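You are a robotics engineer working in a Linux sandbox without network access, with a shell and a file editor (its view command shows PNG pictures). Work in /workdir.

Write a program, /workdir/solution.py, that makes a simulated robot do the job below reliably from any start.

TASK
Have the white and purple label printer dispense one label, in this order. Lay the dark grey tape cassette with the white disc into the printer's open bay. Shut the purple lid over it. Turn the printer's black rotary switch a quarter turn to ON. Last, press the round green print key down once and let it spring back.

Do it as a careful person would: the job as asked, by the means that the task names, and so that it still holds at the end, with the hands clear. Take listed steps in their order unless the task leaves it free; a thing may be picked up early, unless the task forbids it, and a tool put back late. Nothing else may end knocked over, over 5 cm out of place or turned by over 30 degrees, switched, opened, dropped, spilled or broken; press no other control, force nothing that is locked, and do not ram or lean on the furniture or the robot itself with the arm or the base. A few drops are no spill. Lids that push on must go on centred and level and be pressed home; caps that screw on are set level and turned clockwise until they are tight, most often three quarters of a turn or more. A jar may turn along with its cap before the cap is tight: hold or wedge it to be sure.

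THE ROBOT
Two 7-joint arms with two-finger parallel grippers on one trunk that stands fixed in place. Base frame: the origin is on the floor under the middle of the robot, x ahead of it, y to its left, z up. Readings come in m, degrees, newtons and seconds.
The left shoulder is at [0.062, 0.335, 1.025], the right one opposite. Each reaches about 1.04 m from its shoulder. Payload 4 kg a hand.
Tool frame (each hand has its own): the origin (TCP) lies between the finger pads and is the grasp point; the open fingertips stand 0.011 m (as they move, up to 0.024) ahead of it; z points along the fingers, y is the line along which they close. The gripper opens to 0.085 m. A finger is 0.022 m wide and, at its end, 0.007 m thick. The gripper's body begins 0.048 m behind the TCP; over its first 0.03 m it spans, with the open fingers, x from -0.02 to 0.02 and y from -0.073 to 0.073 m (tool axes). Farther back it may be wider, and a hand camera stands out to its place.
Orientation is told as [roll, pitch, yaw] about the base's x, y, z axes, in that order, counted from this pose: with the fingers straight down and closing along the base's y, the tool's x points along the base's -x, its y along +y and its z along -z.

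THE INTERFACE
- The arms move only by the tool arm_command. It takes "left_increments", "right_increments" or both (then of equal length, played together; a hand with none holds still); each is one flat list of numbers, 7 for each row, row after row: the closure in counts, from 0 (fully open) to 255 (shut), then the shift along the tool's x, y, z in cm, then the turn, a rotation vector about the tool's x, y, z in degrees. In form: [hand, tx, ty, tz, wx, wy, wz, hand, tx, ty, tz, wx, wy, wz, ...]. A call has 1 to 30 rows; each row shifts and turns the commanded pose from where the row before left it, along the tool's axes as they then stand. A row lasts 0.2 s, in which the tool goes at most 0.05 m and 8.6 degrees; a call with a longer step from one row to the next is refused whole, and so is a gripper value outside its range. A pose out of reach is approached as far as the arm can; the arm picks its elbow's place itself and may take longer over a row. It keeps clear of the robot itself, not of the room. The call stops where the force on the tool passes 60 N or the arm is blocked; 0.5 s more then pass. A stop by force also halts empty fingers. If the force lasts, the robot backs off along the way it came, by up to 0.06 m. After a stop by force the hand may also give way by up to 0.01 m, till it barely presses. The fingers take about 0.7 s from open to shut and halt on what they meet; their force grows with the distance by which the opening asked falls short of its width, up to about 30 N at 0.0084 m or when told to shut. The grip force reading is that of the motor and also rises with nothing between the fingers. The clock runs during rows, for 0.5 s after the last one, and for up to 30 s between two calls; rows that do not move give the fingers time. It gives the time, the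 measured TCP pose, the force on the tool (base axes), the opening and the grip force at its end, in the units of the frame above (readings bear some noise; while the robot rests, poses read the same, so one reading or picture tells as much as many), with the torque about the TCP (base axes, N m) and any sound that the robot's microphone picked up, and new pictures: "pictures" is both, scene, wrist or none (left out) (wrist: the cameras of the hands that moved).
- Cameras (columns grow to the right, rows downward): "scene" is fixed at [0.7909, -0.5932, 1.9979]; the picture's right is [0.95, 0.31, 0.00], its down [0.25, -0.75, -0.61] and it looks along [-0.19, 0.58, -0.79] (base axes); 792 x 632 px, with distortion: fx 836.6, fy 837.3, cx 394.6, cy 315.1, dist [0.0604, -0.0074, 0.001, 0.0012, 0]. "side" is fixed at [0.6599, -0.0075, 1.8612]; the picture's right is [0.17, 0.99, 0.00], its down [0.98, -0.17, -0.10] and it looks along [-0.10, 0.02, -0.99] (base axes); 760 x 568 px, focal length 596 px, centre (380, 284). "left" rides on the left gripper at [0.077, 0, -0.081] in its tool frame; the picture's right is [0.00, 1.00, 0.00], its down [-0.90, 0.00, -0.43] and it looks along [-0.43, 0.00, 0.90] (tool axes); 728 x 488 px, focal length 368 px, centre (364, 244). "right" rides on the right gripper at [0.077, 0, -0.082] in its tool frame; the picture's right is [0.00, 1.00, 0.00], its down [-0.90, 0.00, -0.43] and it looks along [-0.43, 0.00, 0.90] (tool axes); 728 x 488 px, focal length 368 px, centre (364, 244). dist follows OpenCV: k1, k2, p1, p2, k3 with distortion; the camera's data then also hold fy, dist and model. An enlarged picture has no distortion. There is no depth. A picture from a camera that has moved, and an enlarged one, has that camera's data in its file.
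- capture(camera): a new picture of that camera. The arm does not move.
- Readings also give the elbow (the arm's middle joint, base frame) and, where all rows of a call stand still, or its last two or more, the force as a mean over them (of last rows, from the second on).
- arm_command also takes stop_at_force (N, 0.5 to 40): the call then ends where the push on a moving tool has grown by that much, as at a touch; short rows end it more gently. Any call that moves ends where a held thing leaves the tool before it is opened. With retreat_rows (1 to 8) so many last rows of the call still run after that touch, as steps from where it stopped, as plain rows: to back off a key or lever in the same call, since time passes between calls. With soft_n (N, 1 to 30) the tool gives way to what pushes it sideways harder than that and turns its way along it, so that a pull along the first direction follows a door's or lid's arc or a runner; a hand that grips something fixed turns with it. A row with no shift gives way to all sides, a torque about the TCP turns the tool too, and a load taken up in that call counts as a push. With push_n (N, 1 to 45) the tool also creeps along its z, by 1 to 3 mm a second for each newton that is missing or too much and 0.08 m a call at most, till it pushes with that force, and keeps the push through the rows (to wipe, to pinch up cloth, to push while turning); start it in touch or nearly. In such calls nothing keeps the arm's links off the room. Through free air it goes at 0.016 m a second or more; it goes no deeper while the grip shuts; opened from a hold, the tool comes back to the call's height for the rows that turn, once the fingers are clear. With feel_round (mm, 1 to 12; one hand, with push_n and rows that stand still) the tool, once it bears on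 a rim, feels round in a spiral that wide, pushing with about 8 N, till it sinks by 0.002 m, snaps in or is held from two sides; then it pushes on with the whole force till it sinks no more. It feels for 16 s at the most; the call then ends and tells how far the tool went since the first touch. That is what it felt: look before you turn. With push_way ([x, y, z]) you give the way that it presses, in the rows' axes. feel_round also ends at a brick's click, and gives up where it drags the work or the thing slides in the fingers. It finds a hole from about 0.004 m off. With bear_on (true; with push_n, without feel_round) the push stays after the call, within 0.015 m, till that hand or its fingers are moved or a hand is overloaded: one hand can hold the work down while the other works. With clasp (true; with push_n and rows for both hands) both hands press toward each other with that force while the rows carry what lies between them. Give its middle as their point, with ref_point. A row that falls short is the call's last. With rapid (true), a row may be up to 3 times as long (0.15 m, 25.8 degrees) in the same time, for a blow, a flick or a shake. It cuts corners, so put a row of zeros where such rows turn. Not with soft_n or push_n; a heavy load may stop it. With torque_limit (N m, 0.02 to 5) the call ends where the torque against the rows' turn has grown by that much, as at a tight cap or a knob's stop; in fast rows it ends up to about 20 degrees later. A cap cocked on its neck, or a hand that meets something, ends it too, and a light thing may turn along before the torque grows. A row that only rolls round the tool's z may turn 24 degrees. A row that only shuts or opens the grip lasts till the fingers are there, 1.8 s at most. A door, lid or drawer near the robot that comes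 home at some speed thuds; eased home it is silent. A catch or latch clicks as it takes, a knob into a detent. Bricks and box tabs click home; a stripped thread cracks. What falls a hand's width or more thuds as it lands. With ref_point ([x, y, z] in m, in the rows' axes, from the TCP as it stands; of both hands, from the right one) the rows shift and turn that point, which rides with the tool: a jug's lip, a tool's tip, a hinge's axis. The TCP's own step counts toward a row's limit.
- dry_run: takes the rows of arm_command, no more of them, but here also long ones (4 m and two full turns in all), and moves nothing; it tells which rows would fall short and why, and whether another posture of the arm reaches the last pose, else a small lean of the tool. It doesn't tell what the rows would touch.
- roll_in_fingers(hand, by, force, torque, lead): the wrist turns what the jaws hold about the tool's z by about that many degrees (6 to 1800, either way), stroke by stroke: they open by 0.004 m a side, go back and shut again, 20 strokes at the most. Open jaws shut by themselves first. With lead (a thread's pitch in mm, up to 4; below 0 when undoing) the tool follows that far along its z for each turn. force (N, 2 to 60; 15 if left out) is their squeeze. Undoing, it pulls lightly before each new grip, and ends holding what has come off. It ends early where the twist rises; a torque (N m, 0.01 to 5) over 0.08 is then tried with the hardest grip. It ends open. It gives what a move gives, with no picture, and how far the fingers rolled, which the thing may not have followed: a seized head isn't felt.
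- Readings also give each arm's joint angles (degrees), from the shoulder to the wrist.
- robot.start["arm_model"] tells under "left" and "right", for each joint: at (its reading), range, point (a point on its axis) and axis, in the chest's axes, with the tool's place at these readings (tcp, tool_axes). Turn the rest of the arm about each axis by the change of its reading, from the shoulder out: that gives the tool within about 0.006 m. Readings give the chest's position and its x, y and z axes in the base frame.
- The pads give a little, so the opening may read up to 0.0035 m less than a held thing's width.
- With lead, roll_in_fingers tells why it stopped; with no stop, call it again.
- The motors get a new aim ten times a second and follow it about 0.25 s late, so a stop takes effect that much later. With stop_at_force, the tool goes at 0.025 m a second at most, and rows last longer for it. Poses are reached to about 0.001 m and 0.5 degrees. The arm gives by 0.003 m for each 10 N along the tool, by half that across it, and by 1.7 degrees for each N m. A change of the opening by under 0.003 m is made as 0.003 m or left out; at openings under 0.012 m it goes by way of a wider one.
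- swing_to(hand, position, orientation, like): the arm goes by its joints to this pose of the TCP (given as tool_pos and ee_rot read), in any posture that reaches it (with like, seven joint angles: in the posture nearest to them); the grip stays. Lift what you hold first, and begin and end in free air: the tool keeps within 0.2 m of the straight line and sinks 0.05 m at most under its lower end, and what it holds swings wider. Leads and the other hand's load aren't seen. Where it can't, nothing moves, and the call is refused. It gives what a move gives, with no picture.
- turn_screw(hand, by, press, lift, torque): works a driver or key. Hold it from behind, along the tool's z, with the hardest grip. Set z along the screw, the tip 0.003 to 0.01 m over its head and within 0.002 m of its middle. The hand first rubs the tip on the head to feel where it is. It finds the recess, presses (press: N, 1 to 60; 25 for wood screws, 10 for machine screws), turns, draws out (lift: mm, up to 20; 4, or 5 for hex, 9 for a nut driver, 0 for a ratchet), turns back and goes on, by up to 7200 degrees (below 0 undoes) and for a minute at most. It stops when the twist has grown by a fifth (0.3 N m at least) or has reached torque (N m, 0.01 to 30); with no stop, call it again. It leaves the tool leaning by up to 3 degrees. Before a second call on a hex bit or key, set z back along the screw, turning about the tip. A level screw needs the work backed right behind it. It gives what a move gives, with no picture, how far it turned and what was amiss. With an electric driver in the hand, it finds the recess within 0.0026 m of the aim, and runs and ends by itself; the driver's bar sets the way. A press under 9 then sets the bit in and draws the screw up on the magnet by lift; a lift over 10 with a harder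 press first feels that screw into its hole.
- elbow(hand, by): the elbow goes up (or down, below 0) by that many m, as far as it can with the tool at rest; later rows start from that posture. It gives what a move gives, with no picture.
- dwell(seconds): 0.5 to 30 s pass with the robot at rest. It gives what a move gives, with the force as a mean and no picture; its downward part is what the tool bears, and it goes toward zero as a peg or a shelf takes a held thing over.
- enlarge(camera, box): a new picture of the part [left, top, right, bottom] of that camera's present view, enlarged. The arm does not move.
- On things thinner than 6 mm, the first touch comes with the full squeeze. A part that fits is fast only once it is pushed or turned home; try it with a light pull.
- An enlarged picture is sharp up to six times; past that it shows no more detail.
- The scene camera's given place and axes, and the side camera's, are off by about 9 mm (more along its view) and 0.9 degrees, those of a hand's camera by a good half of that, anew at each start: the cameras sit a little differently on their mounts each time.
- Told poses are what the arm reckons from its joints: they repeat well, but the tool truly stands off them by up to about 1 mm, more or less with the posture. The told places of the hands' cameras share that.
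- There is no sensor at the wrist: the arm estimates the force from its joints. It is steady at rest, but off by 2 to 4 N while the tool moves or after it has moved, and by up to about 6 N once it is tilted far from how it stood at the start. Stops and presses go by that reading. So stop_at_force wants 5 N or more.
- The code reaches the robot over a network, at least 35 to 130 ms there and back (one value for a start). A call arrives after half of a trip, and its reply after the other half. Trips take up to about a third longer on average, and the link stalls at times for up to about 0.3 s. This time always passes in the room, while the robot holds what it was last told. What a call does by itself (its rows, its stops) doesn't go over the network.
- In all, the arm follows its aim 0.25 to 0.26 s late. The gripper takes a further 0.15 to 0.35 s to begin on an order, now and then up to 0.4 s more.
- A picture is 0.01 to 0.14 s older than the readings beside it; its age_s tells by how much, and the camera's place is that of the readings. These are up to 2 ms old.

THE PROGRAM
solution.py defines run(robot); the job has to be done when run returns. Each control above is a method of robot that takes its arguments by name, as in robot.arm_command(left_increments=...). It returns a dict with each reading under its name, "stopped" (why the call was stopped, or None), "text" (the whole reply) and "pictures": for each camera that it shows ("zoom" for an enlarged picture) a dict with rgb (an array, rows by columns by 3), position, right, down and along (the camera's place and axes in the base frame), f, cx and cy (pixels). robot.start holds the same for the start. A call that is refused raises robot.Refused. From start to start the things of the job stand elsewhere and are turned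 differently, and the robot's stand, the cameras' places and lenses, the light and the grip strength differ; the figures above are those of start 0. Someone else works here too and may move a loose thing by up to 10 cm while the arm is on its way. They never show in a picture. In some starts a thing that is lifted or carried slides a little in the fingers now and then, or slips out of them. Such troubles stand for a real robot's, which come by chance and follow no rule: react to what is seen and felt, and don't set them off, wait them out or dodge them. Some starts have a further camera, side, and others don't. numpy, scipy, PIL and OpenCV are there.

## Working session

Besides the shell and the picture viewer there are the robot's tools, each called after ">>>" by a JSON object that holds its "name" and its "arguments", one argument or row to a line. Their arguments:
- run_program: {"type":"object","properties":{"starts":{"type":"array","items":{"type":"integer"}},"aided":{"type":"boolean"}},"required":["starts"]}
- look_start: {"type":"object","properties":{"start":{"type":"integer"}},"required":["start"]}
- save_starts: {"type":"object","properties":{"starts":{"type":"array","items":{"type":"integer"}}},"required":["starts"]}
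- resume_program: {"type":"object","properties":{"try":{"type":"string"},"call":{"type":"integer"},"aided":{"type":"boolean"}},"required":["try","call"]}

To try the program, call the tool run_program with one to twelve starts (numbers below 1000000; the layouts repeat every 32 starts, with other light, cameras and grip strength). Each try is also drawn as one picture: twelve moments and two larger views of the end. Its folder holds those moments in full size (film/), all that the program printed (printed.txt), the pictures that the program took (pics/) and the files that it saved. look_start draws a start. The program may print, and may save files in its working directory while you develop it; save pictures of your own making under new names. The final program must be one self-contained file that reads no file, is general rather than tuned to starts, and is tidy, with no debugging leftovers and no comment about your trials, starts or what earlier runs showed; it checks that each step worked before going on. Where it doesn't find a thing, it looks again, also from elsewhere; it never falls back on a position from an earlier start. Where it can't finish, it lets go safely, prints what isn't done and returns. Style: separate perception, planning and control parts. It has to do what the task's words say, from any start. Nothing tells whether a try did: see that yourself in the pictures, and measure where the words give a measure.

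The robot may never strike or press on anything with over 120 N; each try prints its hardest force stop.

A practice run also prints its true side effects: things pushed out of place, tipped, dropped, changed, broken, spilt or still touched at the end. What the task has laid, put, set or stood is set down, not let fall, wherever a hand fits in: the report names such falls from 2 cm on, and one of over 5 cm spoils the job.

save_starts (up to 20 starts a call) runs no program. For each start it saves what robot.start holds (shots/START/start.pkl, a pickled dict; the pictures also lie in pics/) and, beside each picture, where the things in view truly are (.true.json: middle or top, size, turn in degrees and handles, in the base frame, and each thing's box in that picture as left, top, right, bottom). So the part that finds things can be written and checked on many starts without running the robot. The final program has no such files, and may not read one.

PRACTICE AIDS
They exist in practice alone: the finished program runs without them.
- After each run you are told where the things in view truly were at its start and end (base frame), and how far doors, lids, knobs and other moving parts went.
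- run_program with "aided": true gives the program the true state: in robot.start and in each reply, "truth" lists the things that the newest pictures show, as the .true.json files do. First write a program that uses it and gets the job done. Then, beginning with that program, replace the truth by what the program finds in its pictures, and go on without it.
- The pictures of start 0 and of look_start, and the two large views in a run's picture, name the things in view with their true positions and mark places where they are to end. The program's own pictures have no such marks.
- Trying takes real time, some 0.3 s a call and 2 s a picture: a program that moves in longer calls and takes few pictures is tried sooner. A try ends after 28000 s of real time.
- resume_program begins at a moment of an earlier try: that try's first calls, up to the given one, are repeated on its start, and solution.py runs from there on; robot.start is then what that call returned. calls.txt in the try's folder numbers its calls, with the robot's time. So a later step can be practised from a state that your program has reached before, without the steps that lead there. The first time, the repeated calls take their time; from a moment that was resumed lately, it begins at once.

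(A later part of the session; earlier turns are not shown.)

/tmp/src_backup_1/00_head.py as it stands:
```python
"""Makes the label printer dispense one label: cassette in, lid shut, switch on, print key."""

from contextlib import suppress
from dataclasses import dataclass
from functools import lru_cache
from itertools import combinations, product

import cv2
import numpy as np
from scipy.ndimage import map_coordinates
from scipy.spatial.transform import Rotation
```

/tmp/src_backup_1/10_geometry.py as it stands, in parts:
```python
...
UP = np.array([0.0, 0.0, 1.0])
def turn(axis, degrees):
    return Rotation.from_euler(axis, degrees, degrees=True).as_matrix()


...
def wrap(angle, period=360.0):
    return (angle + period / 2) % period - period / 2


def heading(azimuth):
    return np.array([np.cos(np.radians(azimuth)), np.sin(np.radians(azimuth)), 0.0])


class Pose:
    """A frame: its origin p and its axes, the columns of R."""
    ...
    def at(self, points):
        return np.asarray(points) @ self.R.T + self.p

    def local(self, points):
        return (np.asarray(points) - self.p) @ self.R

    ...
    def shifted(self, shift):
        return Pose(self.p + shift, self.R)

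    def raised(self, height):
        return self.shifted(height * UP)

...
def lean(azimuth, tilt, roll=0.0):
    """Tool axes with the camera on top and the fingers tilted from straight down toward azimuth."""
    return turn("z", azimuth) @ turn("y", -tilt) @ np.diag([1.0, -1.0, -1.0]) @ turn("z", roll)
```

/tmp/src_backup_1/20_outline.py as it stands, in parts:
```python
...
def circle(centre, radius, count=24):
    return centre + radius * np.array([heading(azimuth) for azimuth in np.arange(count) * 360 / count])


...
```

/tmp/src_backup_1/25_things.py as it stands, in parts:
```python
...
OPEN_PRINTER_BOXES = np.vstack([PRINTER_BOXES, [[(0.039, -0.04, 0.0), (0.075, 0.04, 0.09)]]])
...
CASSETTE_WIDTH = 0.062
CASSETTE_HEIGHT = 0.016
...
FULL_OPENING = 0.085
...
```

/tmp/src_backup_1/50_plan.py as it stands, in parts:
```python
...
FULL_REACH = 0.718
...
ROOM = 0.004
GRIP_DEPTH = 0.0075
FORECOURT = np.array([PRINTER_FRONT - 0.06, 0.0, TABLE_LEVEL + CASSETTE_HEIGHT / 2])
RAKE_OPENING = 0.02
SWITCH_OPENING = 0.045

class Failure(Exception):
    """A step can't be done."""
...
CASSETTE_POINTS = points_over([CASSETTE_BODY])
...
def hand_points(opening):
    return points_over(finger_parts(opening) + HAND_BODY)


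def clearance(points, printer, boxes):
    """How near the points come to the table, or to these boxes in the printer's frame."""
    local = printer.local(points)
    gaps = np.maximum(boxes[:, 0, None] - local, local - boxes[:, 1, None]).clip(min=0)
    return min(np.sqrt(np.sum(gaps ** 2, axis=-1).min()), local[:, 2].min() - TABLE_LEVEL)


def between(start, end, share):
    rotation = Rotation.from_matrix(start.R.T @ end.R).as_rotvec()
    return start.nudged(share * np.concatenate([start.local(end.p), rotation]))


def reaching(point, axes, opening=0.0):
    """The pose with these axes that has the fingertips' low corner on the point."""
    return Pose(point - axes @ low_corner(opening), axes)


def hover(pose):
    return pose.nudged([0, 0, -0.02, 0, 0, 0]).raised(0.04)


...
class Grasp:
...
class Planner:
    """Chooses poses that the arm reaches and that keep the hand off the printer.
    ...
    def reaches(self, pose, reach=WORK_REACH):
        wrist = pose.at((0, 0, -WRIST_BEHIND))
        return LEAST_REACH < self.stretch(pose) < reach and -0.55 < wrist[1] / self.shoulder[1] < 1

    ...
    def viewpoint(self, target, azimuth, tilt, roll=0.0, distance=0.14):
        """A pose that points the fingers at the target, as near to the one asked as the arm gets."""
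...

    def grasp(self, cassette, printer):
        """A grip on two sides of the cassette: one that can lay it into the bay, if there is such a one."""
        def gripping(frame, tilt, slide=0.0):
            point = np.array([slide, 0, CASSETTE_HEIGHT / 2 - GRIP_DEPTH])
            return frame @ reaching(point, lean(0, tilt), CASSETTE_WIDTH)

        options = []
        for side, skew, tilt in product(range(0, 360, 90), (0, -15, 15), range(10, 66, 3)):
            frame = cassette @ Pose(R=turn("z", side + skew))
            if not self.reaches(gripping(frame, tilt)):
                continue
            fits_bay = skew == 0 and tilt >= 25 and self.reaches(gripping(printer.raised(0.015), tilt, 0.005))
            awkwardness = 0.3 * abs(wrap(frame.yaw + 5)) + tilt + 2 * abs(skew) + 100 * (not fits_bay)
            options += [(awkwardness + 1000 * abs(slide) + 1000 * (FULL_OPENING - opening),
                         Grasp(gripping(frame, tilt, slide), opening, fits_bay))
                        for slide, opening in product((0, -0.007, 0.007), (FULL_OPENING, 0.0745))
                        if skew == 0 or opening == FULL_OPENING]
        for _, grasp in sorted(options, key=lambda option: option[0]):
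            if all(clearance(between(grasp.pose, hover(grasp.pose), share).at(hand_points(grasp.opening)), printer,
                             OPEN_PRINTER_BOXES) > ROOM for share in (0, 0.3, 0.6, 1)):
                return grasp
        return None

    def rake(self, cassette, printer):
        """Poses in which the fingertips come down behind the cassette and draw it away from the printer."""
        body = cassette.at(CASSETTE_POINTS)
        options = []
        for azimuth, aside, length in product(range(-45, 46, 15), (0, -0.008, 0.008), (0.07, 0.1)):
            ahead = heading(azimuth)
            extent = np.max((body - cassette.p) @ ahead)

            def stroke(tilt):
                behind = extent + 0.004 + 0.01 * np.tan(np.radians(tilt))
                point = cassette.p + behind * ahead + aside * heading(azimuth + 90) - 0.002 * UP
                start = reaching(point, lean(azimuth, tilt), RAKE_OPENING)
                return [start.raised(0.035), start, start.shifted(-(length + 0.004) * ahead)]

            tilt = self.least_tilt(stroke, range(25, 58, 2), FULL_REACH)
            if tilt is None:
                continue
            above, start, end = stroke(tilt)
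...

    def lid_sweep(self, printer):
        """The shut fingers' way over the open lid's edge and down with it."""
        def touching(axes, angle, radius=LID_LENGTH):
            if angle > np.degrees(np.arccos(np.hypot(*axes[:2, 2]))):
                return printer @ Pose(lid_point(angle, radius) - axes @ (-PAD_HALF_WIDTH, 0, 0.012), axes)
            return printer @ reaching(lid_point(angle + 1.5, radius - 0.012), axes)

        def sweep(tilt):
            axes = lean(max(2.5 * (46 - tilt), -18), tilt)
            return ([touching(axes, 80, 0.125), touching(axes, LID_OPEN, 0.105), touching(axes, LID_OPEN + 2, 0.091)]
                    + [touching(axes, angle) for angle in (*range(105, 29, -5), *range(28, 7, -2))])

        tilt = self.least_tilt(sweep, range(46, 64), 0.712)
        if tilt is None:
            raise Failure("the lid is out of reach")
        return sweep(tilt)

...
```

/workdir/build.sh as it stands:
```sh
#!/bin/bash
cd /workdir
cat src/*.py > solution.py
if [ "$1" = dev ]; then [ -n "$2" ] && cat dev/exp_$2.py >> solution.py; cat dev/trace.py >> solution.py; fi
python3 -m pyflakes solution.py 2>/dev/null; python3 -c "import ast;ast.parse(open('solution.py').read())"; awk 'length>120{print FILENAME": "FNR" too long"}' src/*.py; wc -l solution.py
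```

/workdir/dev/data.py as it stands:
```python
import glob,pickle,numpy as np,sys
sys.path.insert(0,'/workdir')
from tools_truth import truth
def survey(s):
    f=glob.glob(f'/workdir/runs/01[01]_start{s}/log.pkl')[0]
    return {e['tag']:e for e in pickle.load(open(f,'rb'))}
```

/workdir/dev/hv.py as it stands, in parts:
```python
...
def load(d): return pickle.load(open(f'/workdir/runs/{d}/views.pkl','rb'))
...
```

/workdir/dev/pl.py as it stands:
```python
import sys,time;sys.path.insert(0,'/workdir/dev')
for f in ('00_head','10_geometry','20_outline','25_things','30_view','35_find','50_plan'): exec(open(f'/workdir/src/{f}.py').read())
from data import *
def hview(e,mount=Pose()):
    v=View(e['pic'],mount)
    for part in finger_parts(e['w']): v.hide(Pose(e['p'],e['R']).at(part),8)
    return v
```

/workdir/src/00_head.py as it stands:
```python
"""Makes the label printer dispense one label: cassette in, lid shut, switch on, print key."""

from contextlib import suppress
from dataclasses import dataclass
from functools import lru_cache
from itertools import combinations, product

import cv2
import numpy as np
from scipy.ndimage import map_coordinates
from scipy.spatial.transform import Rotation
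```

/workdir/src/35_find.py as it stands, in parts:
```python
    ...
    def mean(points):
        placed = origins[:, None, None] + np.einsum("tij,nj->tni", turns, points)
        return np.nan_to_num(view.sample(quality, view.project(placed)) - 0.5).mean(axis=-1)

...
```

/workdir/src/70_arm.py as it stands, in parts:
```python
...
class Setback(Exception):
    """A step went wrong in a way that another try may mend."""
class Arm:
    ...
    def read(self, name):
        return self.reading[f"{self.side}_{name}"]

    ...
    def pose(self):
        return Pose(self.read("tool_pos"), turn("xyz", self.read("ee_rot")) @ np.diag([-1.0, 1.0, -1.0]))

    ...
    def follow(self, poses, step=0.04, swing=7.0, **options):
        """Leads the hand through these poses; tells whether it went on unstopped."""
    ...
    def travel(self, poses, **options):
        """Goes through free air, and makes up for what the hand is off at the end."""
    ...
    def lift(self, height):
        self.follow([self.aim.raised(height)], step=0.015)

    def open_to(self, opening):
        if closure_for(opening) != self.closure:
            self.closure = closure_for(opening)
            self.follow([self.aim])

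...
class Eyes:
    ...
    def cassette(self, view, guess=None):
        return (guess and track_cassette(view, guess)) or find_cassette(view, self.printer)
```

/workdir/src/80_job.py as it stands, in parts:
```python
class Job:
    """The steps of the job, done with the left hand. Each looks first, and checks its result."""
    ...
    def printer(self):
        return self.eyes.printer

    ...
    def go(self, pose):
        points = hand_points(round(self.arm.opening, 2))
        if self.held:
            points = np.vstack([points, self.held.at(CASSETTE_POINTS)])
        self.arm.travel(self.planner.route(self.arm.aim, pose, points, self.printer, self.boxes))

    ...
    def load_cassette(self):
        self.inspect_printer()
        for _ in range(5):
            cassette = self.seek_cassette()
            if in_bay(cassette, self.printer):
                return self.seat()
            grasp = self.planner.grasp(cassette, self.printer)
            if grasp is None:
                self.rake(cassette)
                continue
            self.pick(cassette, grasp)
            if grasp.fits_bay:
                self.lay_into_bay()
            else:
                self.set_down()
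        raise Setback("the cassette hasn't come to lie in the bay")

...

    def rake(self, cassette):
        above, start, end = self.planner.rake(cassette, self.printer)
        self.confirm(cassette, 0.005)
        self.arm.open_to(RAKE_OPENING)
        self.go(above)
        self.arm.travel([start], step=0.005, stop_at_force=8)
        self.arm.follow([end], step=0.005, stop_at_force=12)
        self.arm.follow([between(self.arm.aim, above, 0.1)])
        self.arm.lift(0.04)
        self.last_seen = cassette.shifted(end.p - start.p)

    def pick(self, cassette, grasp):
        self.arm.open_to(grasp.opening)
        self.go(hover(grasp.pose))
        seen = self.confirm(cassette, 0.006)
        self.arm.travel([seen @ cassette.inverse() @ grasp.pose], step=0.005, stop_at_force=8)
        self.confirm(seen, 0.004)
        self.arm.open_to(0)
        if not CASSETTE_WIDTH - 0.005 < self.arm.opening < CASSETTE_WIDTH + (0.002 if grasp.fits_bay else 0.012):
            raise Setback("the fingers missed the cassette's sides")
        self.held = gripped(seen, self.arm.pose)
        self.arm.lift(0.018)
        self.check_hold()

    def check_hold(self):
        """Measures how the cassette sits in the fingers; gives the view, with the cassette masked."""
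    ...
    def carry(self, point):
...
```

View /workdir/runs/016_start5/film.png

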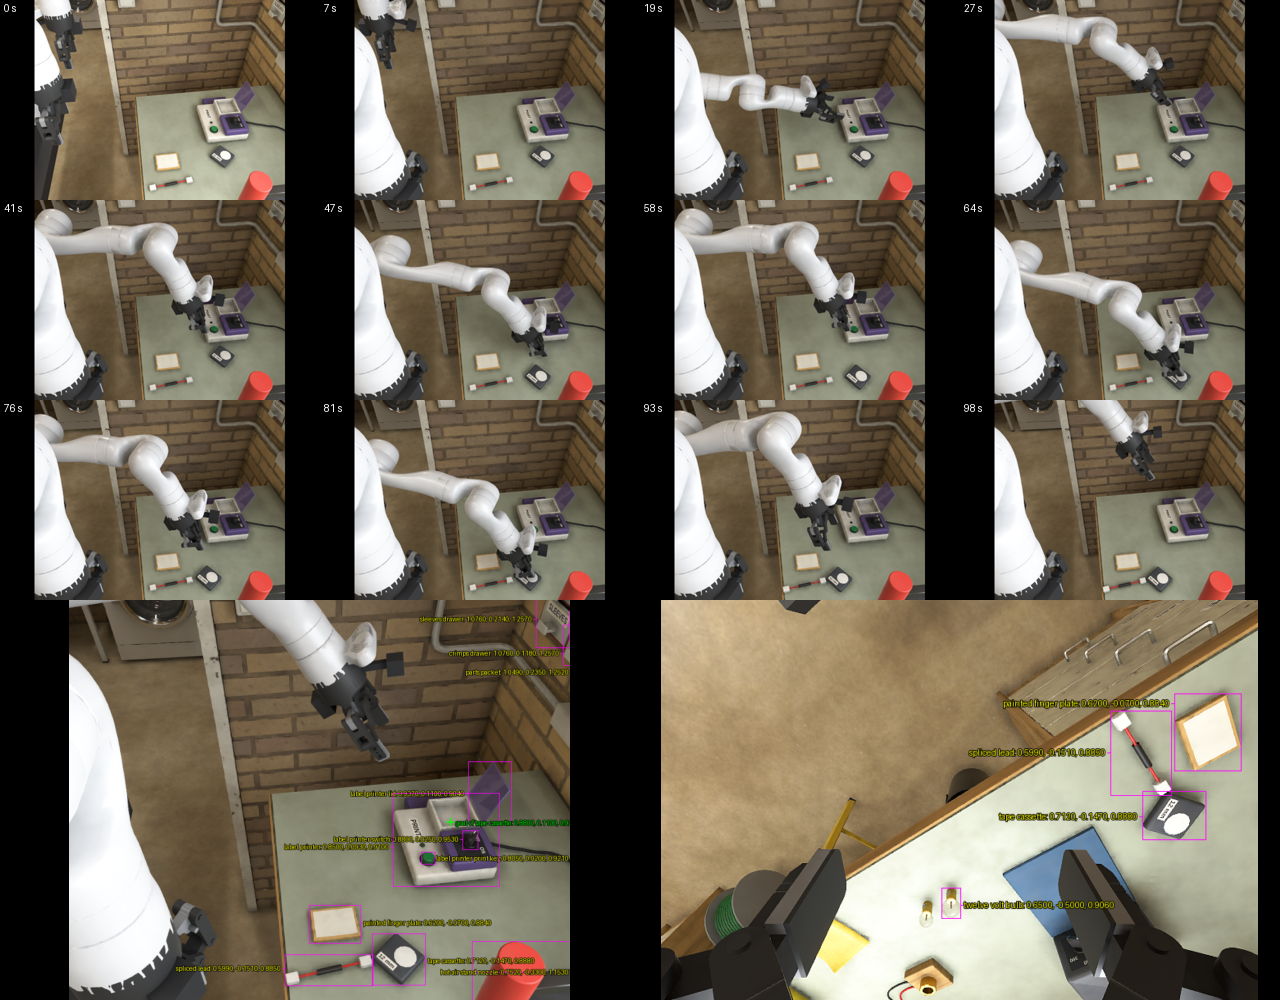

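```bash
cd /workdir && grep -E "> cassette|T cassette" runs/013_start5/trace.txt | cut -c1-90 | head -12; echo; grep -E "> cassette" runs/016_start5/trace.txt; python3 - <<'E'
import json,glob
for f in glob.glob('/workdir/shots/5/pics/*side*.true.json')+glob.glob('/workdir/shots/5/pics/*scene*.true.json'):
    d=json.load(open(f));d=d if isinstance(d,list) else d.get('things',d)
    for t in d:
        if any(k in t['name'] for k in('plate','lead')):print(t)
E
```

```text
      T cassette [0.811, -0.074, 0.888] 0 -52.0; bay [0.88, 0.11, 0.92]  -90.0; lid 110.0;
      T cassette [0.811, -0.074, 0.888] 0 -52.0; bay [0.88, 0.11, 0.92]  -90.0; lid 110.0;
      T cassette [0.811, -0.074, 0.888] 0 -52.0; bay [0.88, 0.11, 0.92]  -90.0; lid 110.0;
      T cassette [0.811, -0.074, 0.888] 0 -52.0; bay [0.88, 0.11, 0.92]  -90.0; lid 110.0;
      T cassette [0.811, -0.074, 0.888] 0 -52.0; bay [0.88, 0.11, 0.92]  -90.0; lid 110.0;
      T cassette [0.811, -0.074, 0.888] 0 -52.0; bay [0.88, 0.11, 0.92]  -90.0; lid 110.0;
      T cassette [0.811, -0.074, 0.888] 0 -52.0; bay [0.88, 0.11, 0.92]  -90.0; lid 110.0;
      T cassette [0.811, -0.074, 0.888] 0 -52.0; bay [0.88, 0.11, 0.92]  -90.0; lid 110.0;
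      T cassette [0.811, -0.074, 0.888] 0 -52.0; bay [0.88, 0.11, 0.92]  -90.0; lid 110.0;
      > cassette [0.7967, -0.0807, 0.8622] yaw -52.5 slope 6.9
      T cassette [0.811, -0.074, 0.888] 0 -52.0; bay [0.88, 0.11, 0.92]  -90.0; lid 110.0;
      > cassette [0.8109, -0.0759, 0.8871] yaw -52.3 slope 0.5

      > cassette [0.7967, -0.0807, 0.8621] yaw -52.5 slope 6.9
      > cassette [0.8106, -0.076, 0.8876] yaw -52.2 slope 1.2
      > cassette [0.7727, -0.1484, 0.8871] yaw -52.5 slope 0.6
      > cassette [0.7419, -0.1483, 0.8871] yaw -52.5 slope 1.6
      > cassette [0.7112, -0.1489, 0.8869] yaw -52.7 slope 2.4
{'name': 'spliced lead', 'centre': [0.62, -0.15, 0.885], 'size': [0.14, 0.016, 0.01], 'yaw': 5.0, 'tilt': 0, 'foot_top_z': [0.88, 0.89], 'box': [274, 231, 328, 294]}
{'name': 'painted finger plate', 'centre': [0.62, -0.07, 0.884], 'size': [0.08, 0.06, 0.008], 'yaw': 0.0, 'tilt': 0, 'foot_top_z': [0.88, 0.888], 'box': [307, 262, 362, 314]}
{'name': 'spliced lead', 'centre': [0.62, -0.15, 0.885], 'size': [0.14, 0.016, 0.01], 'yaw': 5.0, 'tilt': 0, 'foot_top_z': [0.88, 0.89], 'box': [362, 558, 501, 605]}
{'name': 'painted finger plate', 'centre': [0.62, -0.07, 0.884], 'size': [0.08, 0.06, 0.008], 'yaw': 0.0, 'tilt': 0, 'foot_top_z': [0.88, 0.888], 'box': [380, 482, 461, 542]}
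```

```bash
cd /workdir && python3 - <<'E'
p='src/50_plan.py';s=open(p).read()
s=s.replace("RAKE_OPENING = 0.02\n","")
old=s[s.index('    def grasp(self, cassette, printer):'):s.index('    def lid_sweep(self, printer):')]
new='''    def grasp(self, cassette, printer):
        """A grip on two sides of the cassette: one that can lay it into the bay, if there is such a one."""
        def gripping(frame, tilt, slide=0.0):
            point = np.array([slide, 0, CASSETTE_HEIGHT / 2 - GRIP_DEPTH])
            return frame @ reaching(point, lean(0, tilt), CASSETTE_WIDTH)

        options = []
        for side, tilt in product(range(0, 360, 90), range(10, 66, 3)):
            frame = cassette @ Pose(R=turn("z", side))
            if not self.reaches(gripping(frame, tilt)):
                continue
            fits_bay = tilt >= 25 and self.reaches(gripping(printer.raised(0.015), tilt, 0.005))
            awkwardness = 0.3 * abs(wrap(frame.yaw + 5)) + tilt + 100 * (not fits_bay)
            options += [(awkwardness + 1000 * abs(slide) + 1000 * (FULL_OPENING - opening),
                         Grasp(gripping(frame, tilt, slide), opening, fits_bay))
                        for slide, opening in product((0, -0.007, 0.007), (FULL_OPENING, 0.0745))]
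        for _, grasp in sorted(options, key=lambda option: option[0]):
            if has_room(grasp.pose, hover(grasp.pose), grasp.opening, printer):
                return grasp
        return None

    def drag(self, cassette, printer):
        """From where to where the fingertips draw the cassette by its top, no farther than a grip needs."""
        def room(shift):
            return clearance(cassette.at(CASSETTE_POINTS) + shift + 0.01 * UP, printer, OPEN_PRINTER_BOXES)

        spots = cassette.at(np.vstack([(0, 0, 0), circle(0, 0.018, 8)]) + CASSETTE_HEIGHT / 2 * UP)
        touches = (reaching(spot, lean(azimuth, tilt))
                   for tilt, spot, azimuth in product(range(30, 60, 4), spots, (-15, 0, -30, 15, -45)))
        touches = list(islice((touch for touch in touches
                               if self.reaches(touch) and has_room(touch, touch.raised(0.03), 0.0, printer)), 12))
        for length, way in product(np.arange(0.02, 0.13, 0.02), (180, 150, -150, 120, -120, 90, -90)):
            shift = length * heading(way)
            if min(room(share * shift) for share in (0.25, 0.5, 0.75, 1)) < min(room(0), ROOM):
                continue
            for touch in touches:
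                end = touch.shifted(shift)
                if self.reaches(end, FULL_REACH) and has_room(touch, end, 0.0, printer):
                    if all(self.grasp(cassette.shifted(share * shift), printer) for share in (0.8, 1)):
                        return touch, end
                    break
        raise Failure("there is no room for the fingers round the cassette")

'''
s=s.replace(old,new)
s=s.replace('''def reaching(point''','''def has_room(start, end, opening, printer):
    """Whether the hand keeps off the table and the open printer all the way from start to end."""
    return all(clearance(between(start, end, share).at(hand_points(opening)), printer, OPEN_PRINTER_BOXES) > ROOM
               for share in (0, 0.3, 0.6, 1))


def reaching(point''')
open(p,'w').write(s)
p='src/00_head.py';s=open(p).read()
s=s.replace("combinations, product","combinations, islice, product");open(p,'w').write(s)
E
cat > dev/t6.py <<'E'
from pl import *
from multiprocessing import Pool
PL=Planner(np.array([0.06,0.33,1.025]))
OTH=np.array([[(-.30,-.21,-.06),(-.22,-.15,-.04)],[(-.33,-.272,-.06),(-.19,-.246,-.04)]])
def gap(C,P): return clearance(C.at(CASSETTE_POINTS)+.001*UP,P,OTH) if 0 else np.sqrt((np.maximum(OTH[:,0,None]-P.local(C.at(CASSETTE_POINTS)),P.local(C.at(CASSETTE_POINTS))-OTH[:,1,None]).clip(min=0)**2).sum(-1).min())
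def case(i):
    rng=np.random.default_rng(i)
    if i%2:
        bay=np.array([rng.choice([.83,.88]),rng.choice([.11,.11,.06]),.94]);rel=np.array([rng.uniform(-.14,-.04),rng.uniform(-.185,-.17),-.052])
    else:
        bay=np.array([rng.choice([.83,.88]),rng.choice([.01,.06,.11]),.94]);rel=np.array([rng.uniform(-.33,-.15),rng.uniform(-.11,.09),-.052])
    P=Pose(bay);C=Pose(bay+rel+rng.uniform(0.04,.10)*heading(rng.uniform(0,360))*(i%3>0),turn('z',rng.uniform(0,90)))
    if clearance(C.at(CASSETTE_POINTS)+.01*UP,P,OPEN_PRINTER_BOXES)<.005 or gap(C,P)<.005 or P.local(C.p)[0]<-.35:return None
    return P,C
def one(i):
    if not case(i): return None
    P,C=case(i);t0=time.process_time()
    tag=[i,P.p[:2].tolist(),P.local(C.p)[:2].round(3).tolist(),round(C.yaw)];out='';key=('right' if i%2 else 'front',float(P.p[1]),i%3>0);push=0;L=0
    for k in range(4):
        if PL.viewpoint(C.p,PL.azimuth(C.p),25,distance=.16) is None:out+='V';break
        g=PL.grasp(C,P)
        if g:out+='g' if g.fits_bay else 's';break
        try:a,b=PL.drag(C,P)
        except Failure:out+='X';break
        d=b.p-a.p;L+=np.linalg.norm(d);push+=np.linalg.norm(d)*np.mean([gap(C.shifted(u*d),P)==0 for u in np.linspace(0,1,20)])
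        C=C.shifted(d);out+='d';tag.append(d[:2].round(2).tolist())
    return key,out,tag,round(float(push),3),round(float(L),2),round(time.process_time()-t0,1)
if __name__=='__main__':
    from collections import Counter
    R=[r for r in Pool(2).map(one,range(int(sys.argv[1]))) if r]
    for k in sorted({r[0] for r in R}): print(k,dict(Counter(r[1] for r in R if r[0]==k)))
    print('lengths',sorted(Counter(r[4] for r in R).items()),'time',max(r[5] for r in R))
    for r in [r for r in R if r[1][-1] in 'XV' or r[3]>0][:40]:print(r[1:])
E
cd dev && export OMP_NUM_THREADS=1 OPENBLAS_NUM_THREADS=1 && time python3 t6.py 700
```

```text
('front', 0.01, False) {'g': 27}
('front', 0.01, True) {'g': 62}
('front', 0.06, False) {'g': 47}
('front', 0.06, True) {'g': 49}
('front', 0.11, False) {'g': 38}
('front', 0.11, True) {'g': 62}
('right', 0.06, False) {'g': 10, 'dg': 25, 's': 4, 'ds': 2}
('right', 0.06, True) {'g': 32, 'dg': 14, 'X': 2, 's': 1}
('right', 0.11, False) {'s': 3, 'dg': 33, 'g': 32}
('right', 0.11, True) {'g': 59, 'dg': 16}
lengths [(0.0, 428), (0.02, 55), (0.04, 24), (0.06, 8), (0.08, 1), (0.1, 1), (0.12, 1)] time 1.3
('X', [257, [0.88, 0.06], [0.036, -0.207], 31], 0.0, 0.0, 0.1)
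('X', [649, [0.88, 0.06], [0.041, -0.173], 19], 0.0, 0.0, 0.1)
real	0m35.543s
user	0m48.338s
sys	0m16.452s
```

```bash
cd /workdir && python3 - <<'E'
p='src/50_plan.py';s=open(p).read()
s=s.replace("product(range(30, 60, 4), spots","product(range(30, 68, 4), spots")
open(p,'w').write(s)
p='src/80_job.py';s=open(p).read()
old=s[s.index('    def rake(self, cassette):'):s.index('    def pick(self, cassette, grasp):')]
new='''    def drag(self, cassette):
        """Draws the cassette out of a tight spot, with the fingertips resting on its top."""
        touch, end = self.planner.drag(cassette, self.printer)
        self.arm.open_to(0)
        self.go(touch.raised(0.03))
        self.arm.travel([touch.raised(0.004)], step=0.005, stop_at_force=8)
        self.arm.follow([touch.raised(-0.007)], step=0.003)
        if self.arm.pose.p[2] < touch.p[2] - 0.004:
            raise Setback("the fingers missed the cassette's top")
        self.arm.follow([end.raised(-0.007)], step=0.005, stop_at_force=15)
        self.arm.lift(0.04)
        self.last_seen = cassette.shifted(end.p - touch.p)

'''
s=s.replace(old,new).replace("self.rake(cassette)","self.drag(cassette)")
s=s.replace("CASSETTE_WIDTH + (0.002 if grasp.fits_bay else 0.012)","CASSETTE_WIDTH + 0.002")
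open(p,'w').write(s)
E
cd dev; export OMP_NUM_THREADS=1 OPENBLAS_NUM_THREADS=1; python3 -c "
from t6 import *
for i in (257,649):print(one(i))"
cat > /workdir/dev/exp_drop.py <<'E'


# ---- development: lets the cassette fall on the way
_DROPS = {}
_plain_lay = Job.lay_into_bay
def _lay(self):
    P = self.printer.p
    if not getattr(self, 'dropped', 0):
        self.dropped = 1
        key = (round(P[0] / .05 - .6), round((P[1] - .01) / .05))
        x = _SPOTS[int(self.arm.robot.start['pictures']['scene']['f'] * 1000) % len(_SPOTS)]
        print('dropping at', x)
        self.carry(FORECOURT + 0.018 * UP)
        self.carry((FORECOURT[0], 0, 0.02))
        self.carry((x, 0, 0.02))
        self.arm.open_to(0.072); self.arm.follow([self.arm.aim] * 3); self.arm.open_to(0)
        self.check_hold()
    return _plain_lay(self)
Job.lay_into_bay = _lay
E
cd /workdir; python3 - <<'E'
import pickle
for s in range(20): print(s,pickle.load(open(f'shots/{s}/start.pkl','rb'))['pictures']['scene']['f'],end='; ')
E
```

```text
(('right', 0.06, True), 'X', [257, [0.88, 0.06], [0.036, -0.207], 31], 0.0, 0.0, 0.7)
(('right', 0.06, True), 'X', [649, [0.88, 0.06], [0.041, -0.173], 19], 0.0, 0.0, 0.2)
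0 836.6; 1 819.9; 2 714.7; 3 769.0; 4 753.0; 5 790.1; 6 717.8; 7 728.8; 8 772.8; 9 772.7; 10 792.7; 11 742.9; 12 734.9; 13 776.4; 14 750.2; 15 718.8; 16 709.9; 17 738.7; 18 633.0; 19 737.5; 
```

```bash
cd /workdir && cat > dev/exp_drop.py <<'E'


# ---- development: lets the cassette fall on the way
_SPOTS = {836.6: -0.125, 819.9: -0.11, 714.7: -0.098, 769.0: -0.078, 728.8: -0.06, 772.8: -0.045, 772.7: -0.03, 792.7: -0.012, 734.9: 0.007}
_plain_lay = Job.lay_into_bay
def _lay(self):
    if not getattr(self, 'dropped', 0):
        self.dropped = 1
        x = _SPOTS[round(self.arm.robot.start['pictures']['scene']['f'], 1)]
        print('dropping at', x)
        self.carry(FORECOURT + 0.018 * UP)
        self.carry((FORECOURT[0], 0, 0.02))
        self.carry((x, 0, 0.02))
        self.arm.open_to(0.072); self.arm.follow([self.arm.aim] * 3); self.arm.open_to(0)
        self.check_hold()
    return _plain_lay(self)
Job.lay_into_bay = _lay
def _stop(self): raise Failure('test over')
Job.shut_lid = _stop
E
./build.sh dev drop
```

```text
1241 solution.py
```

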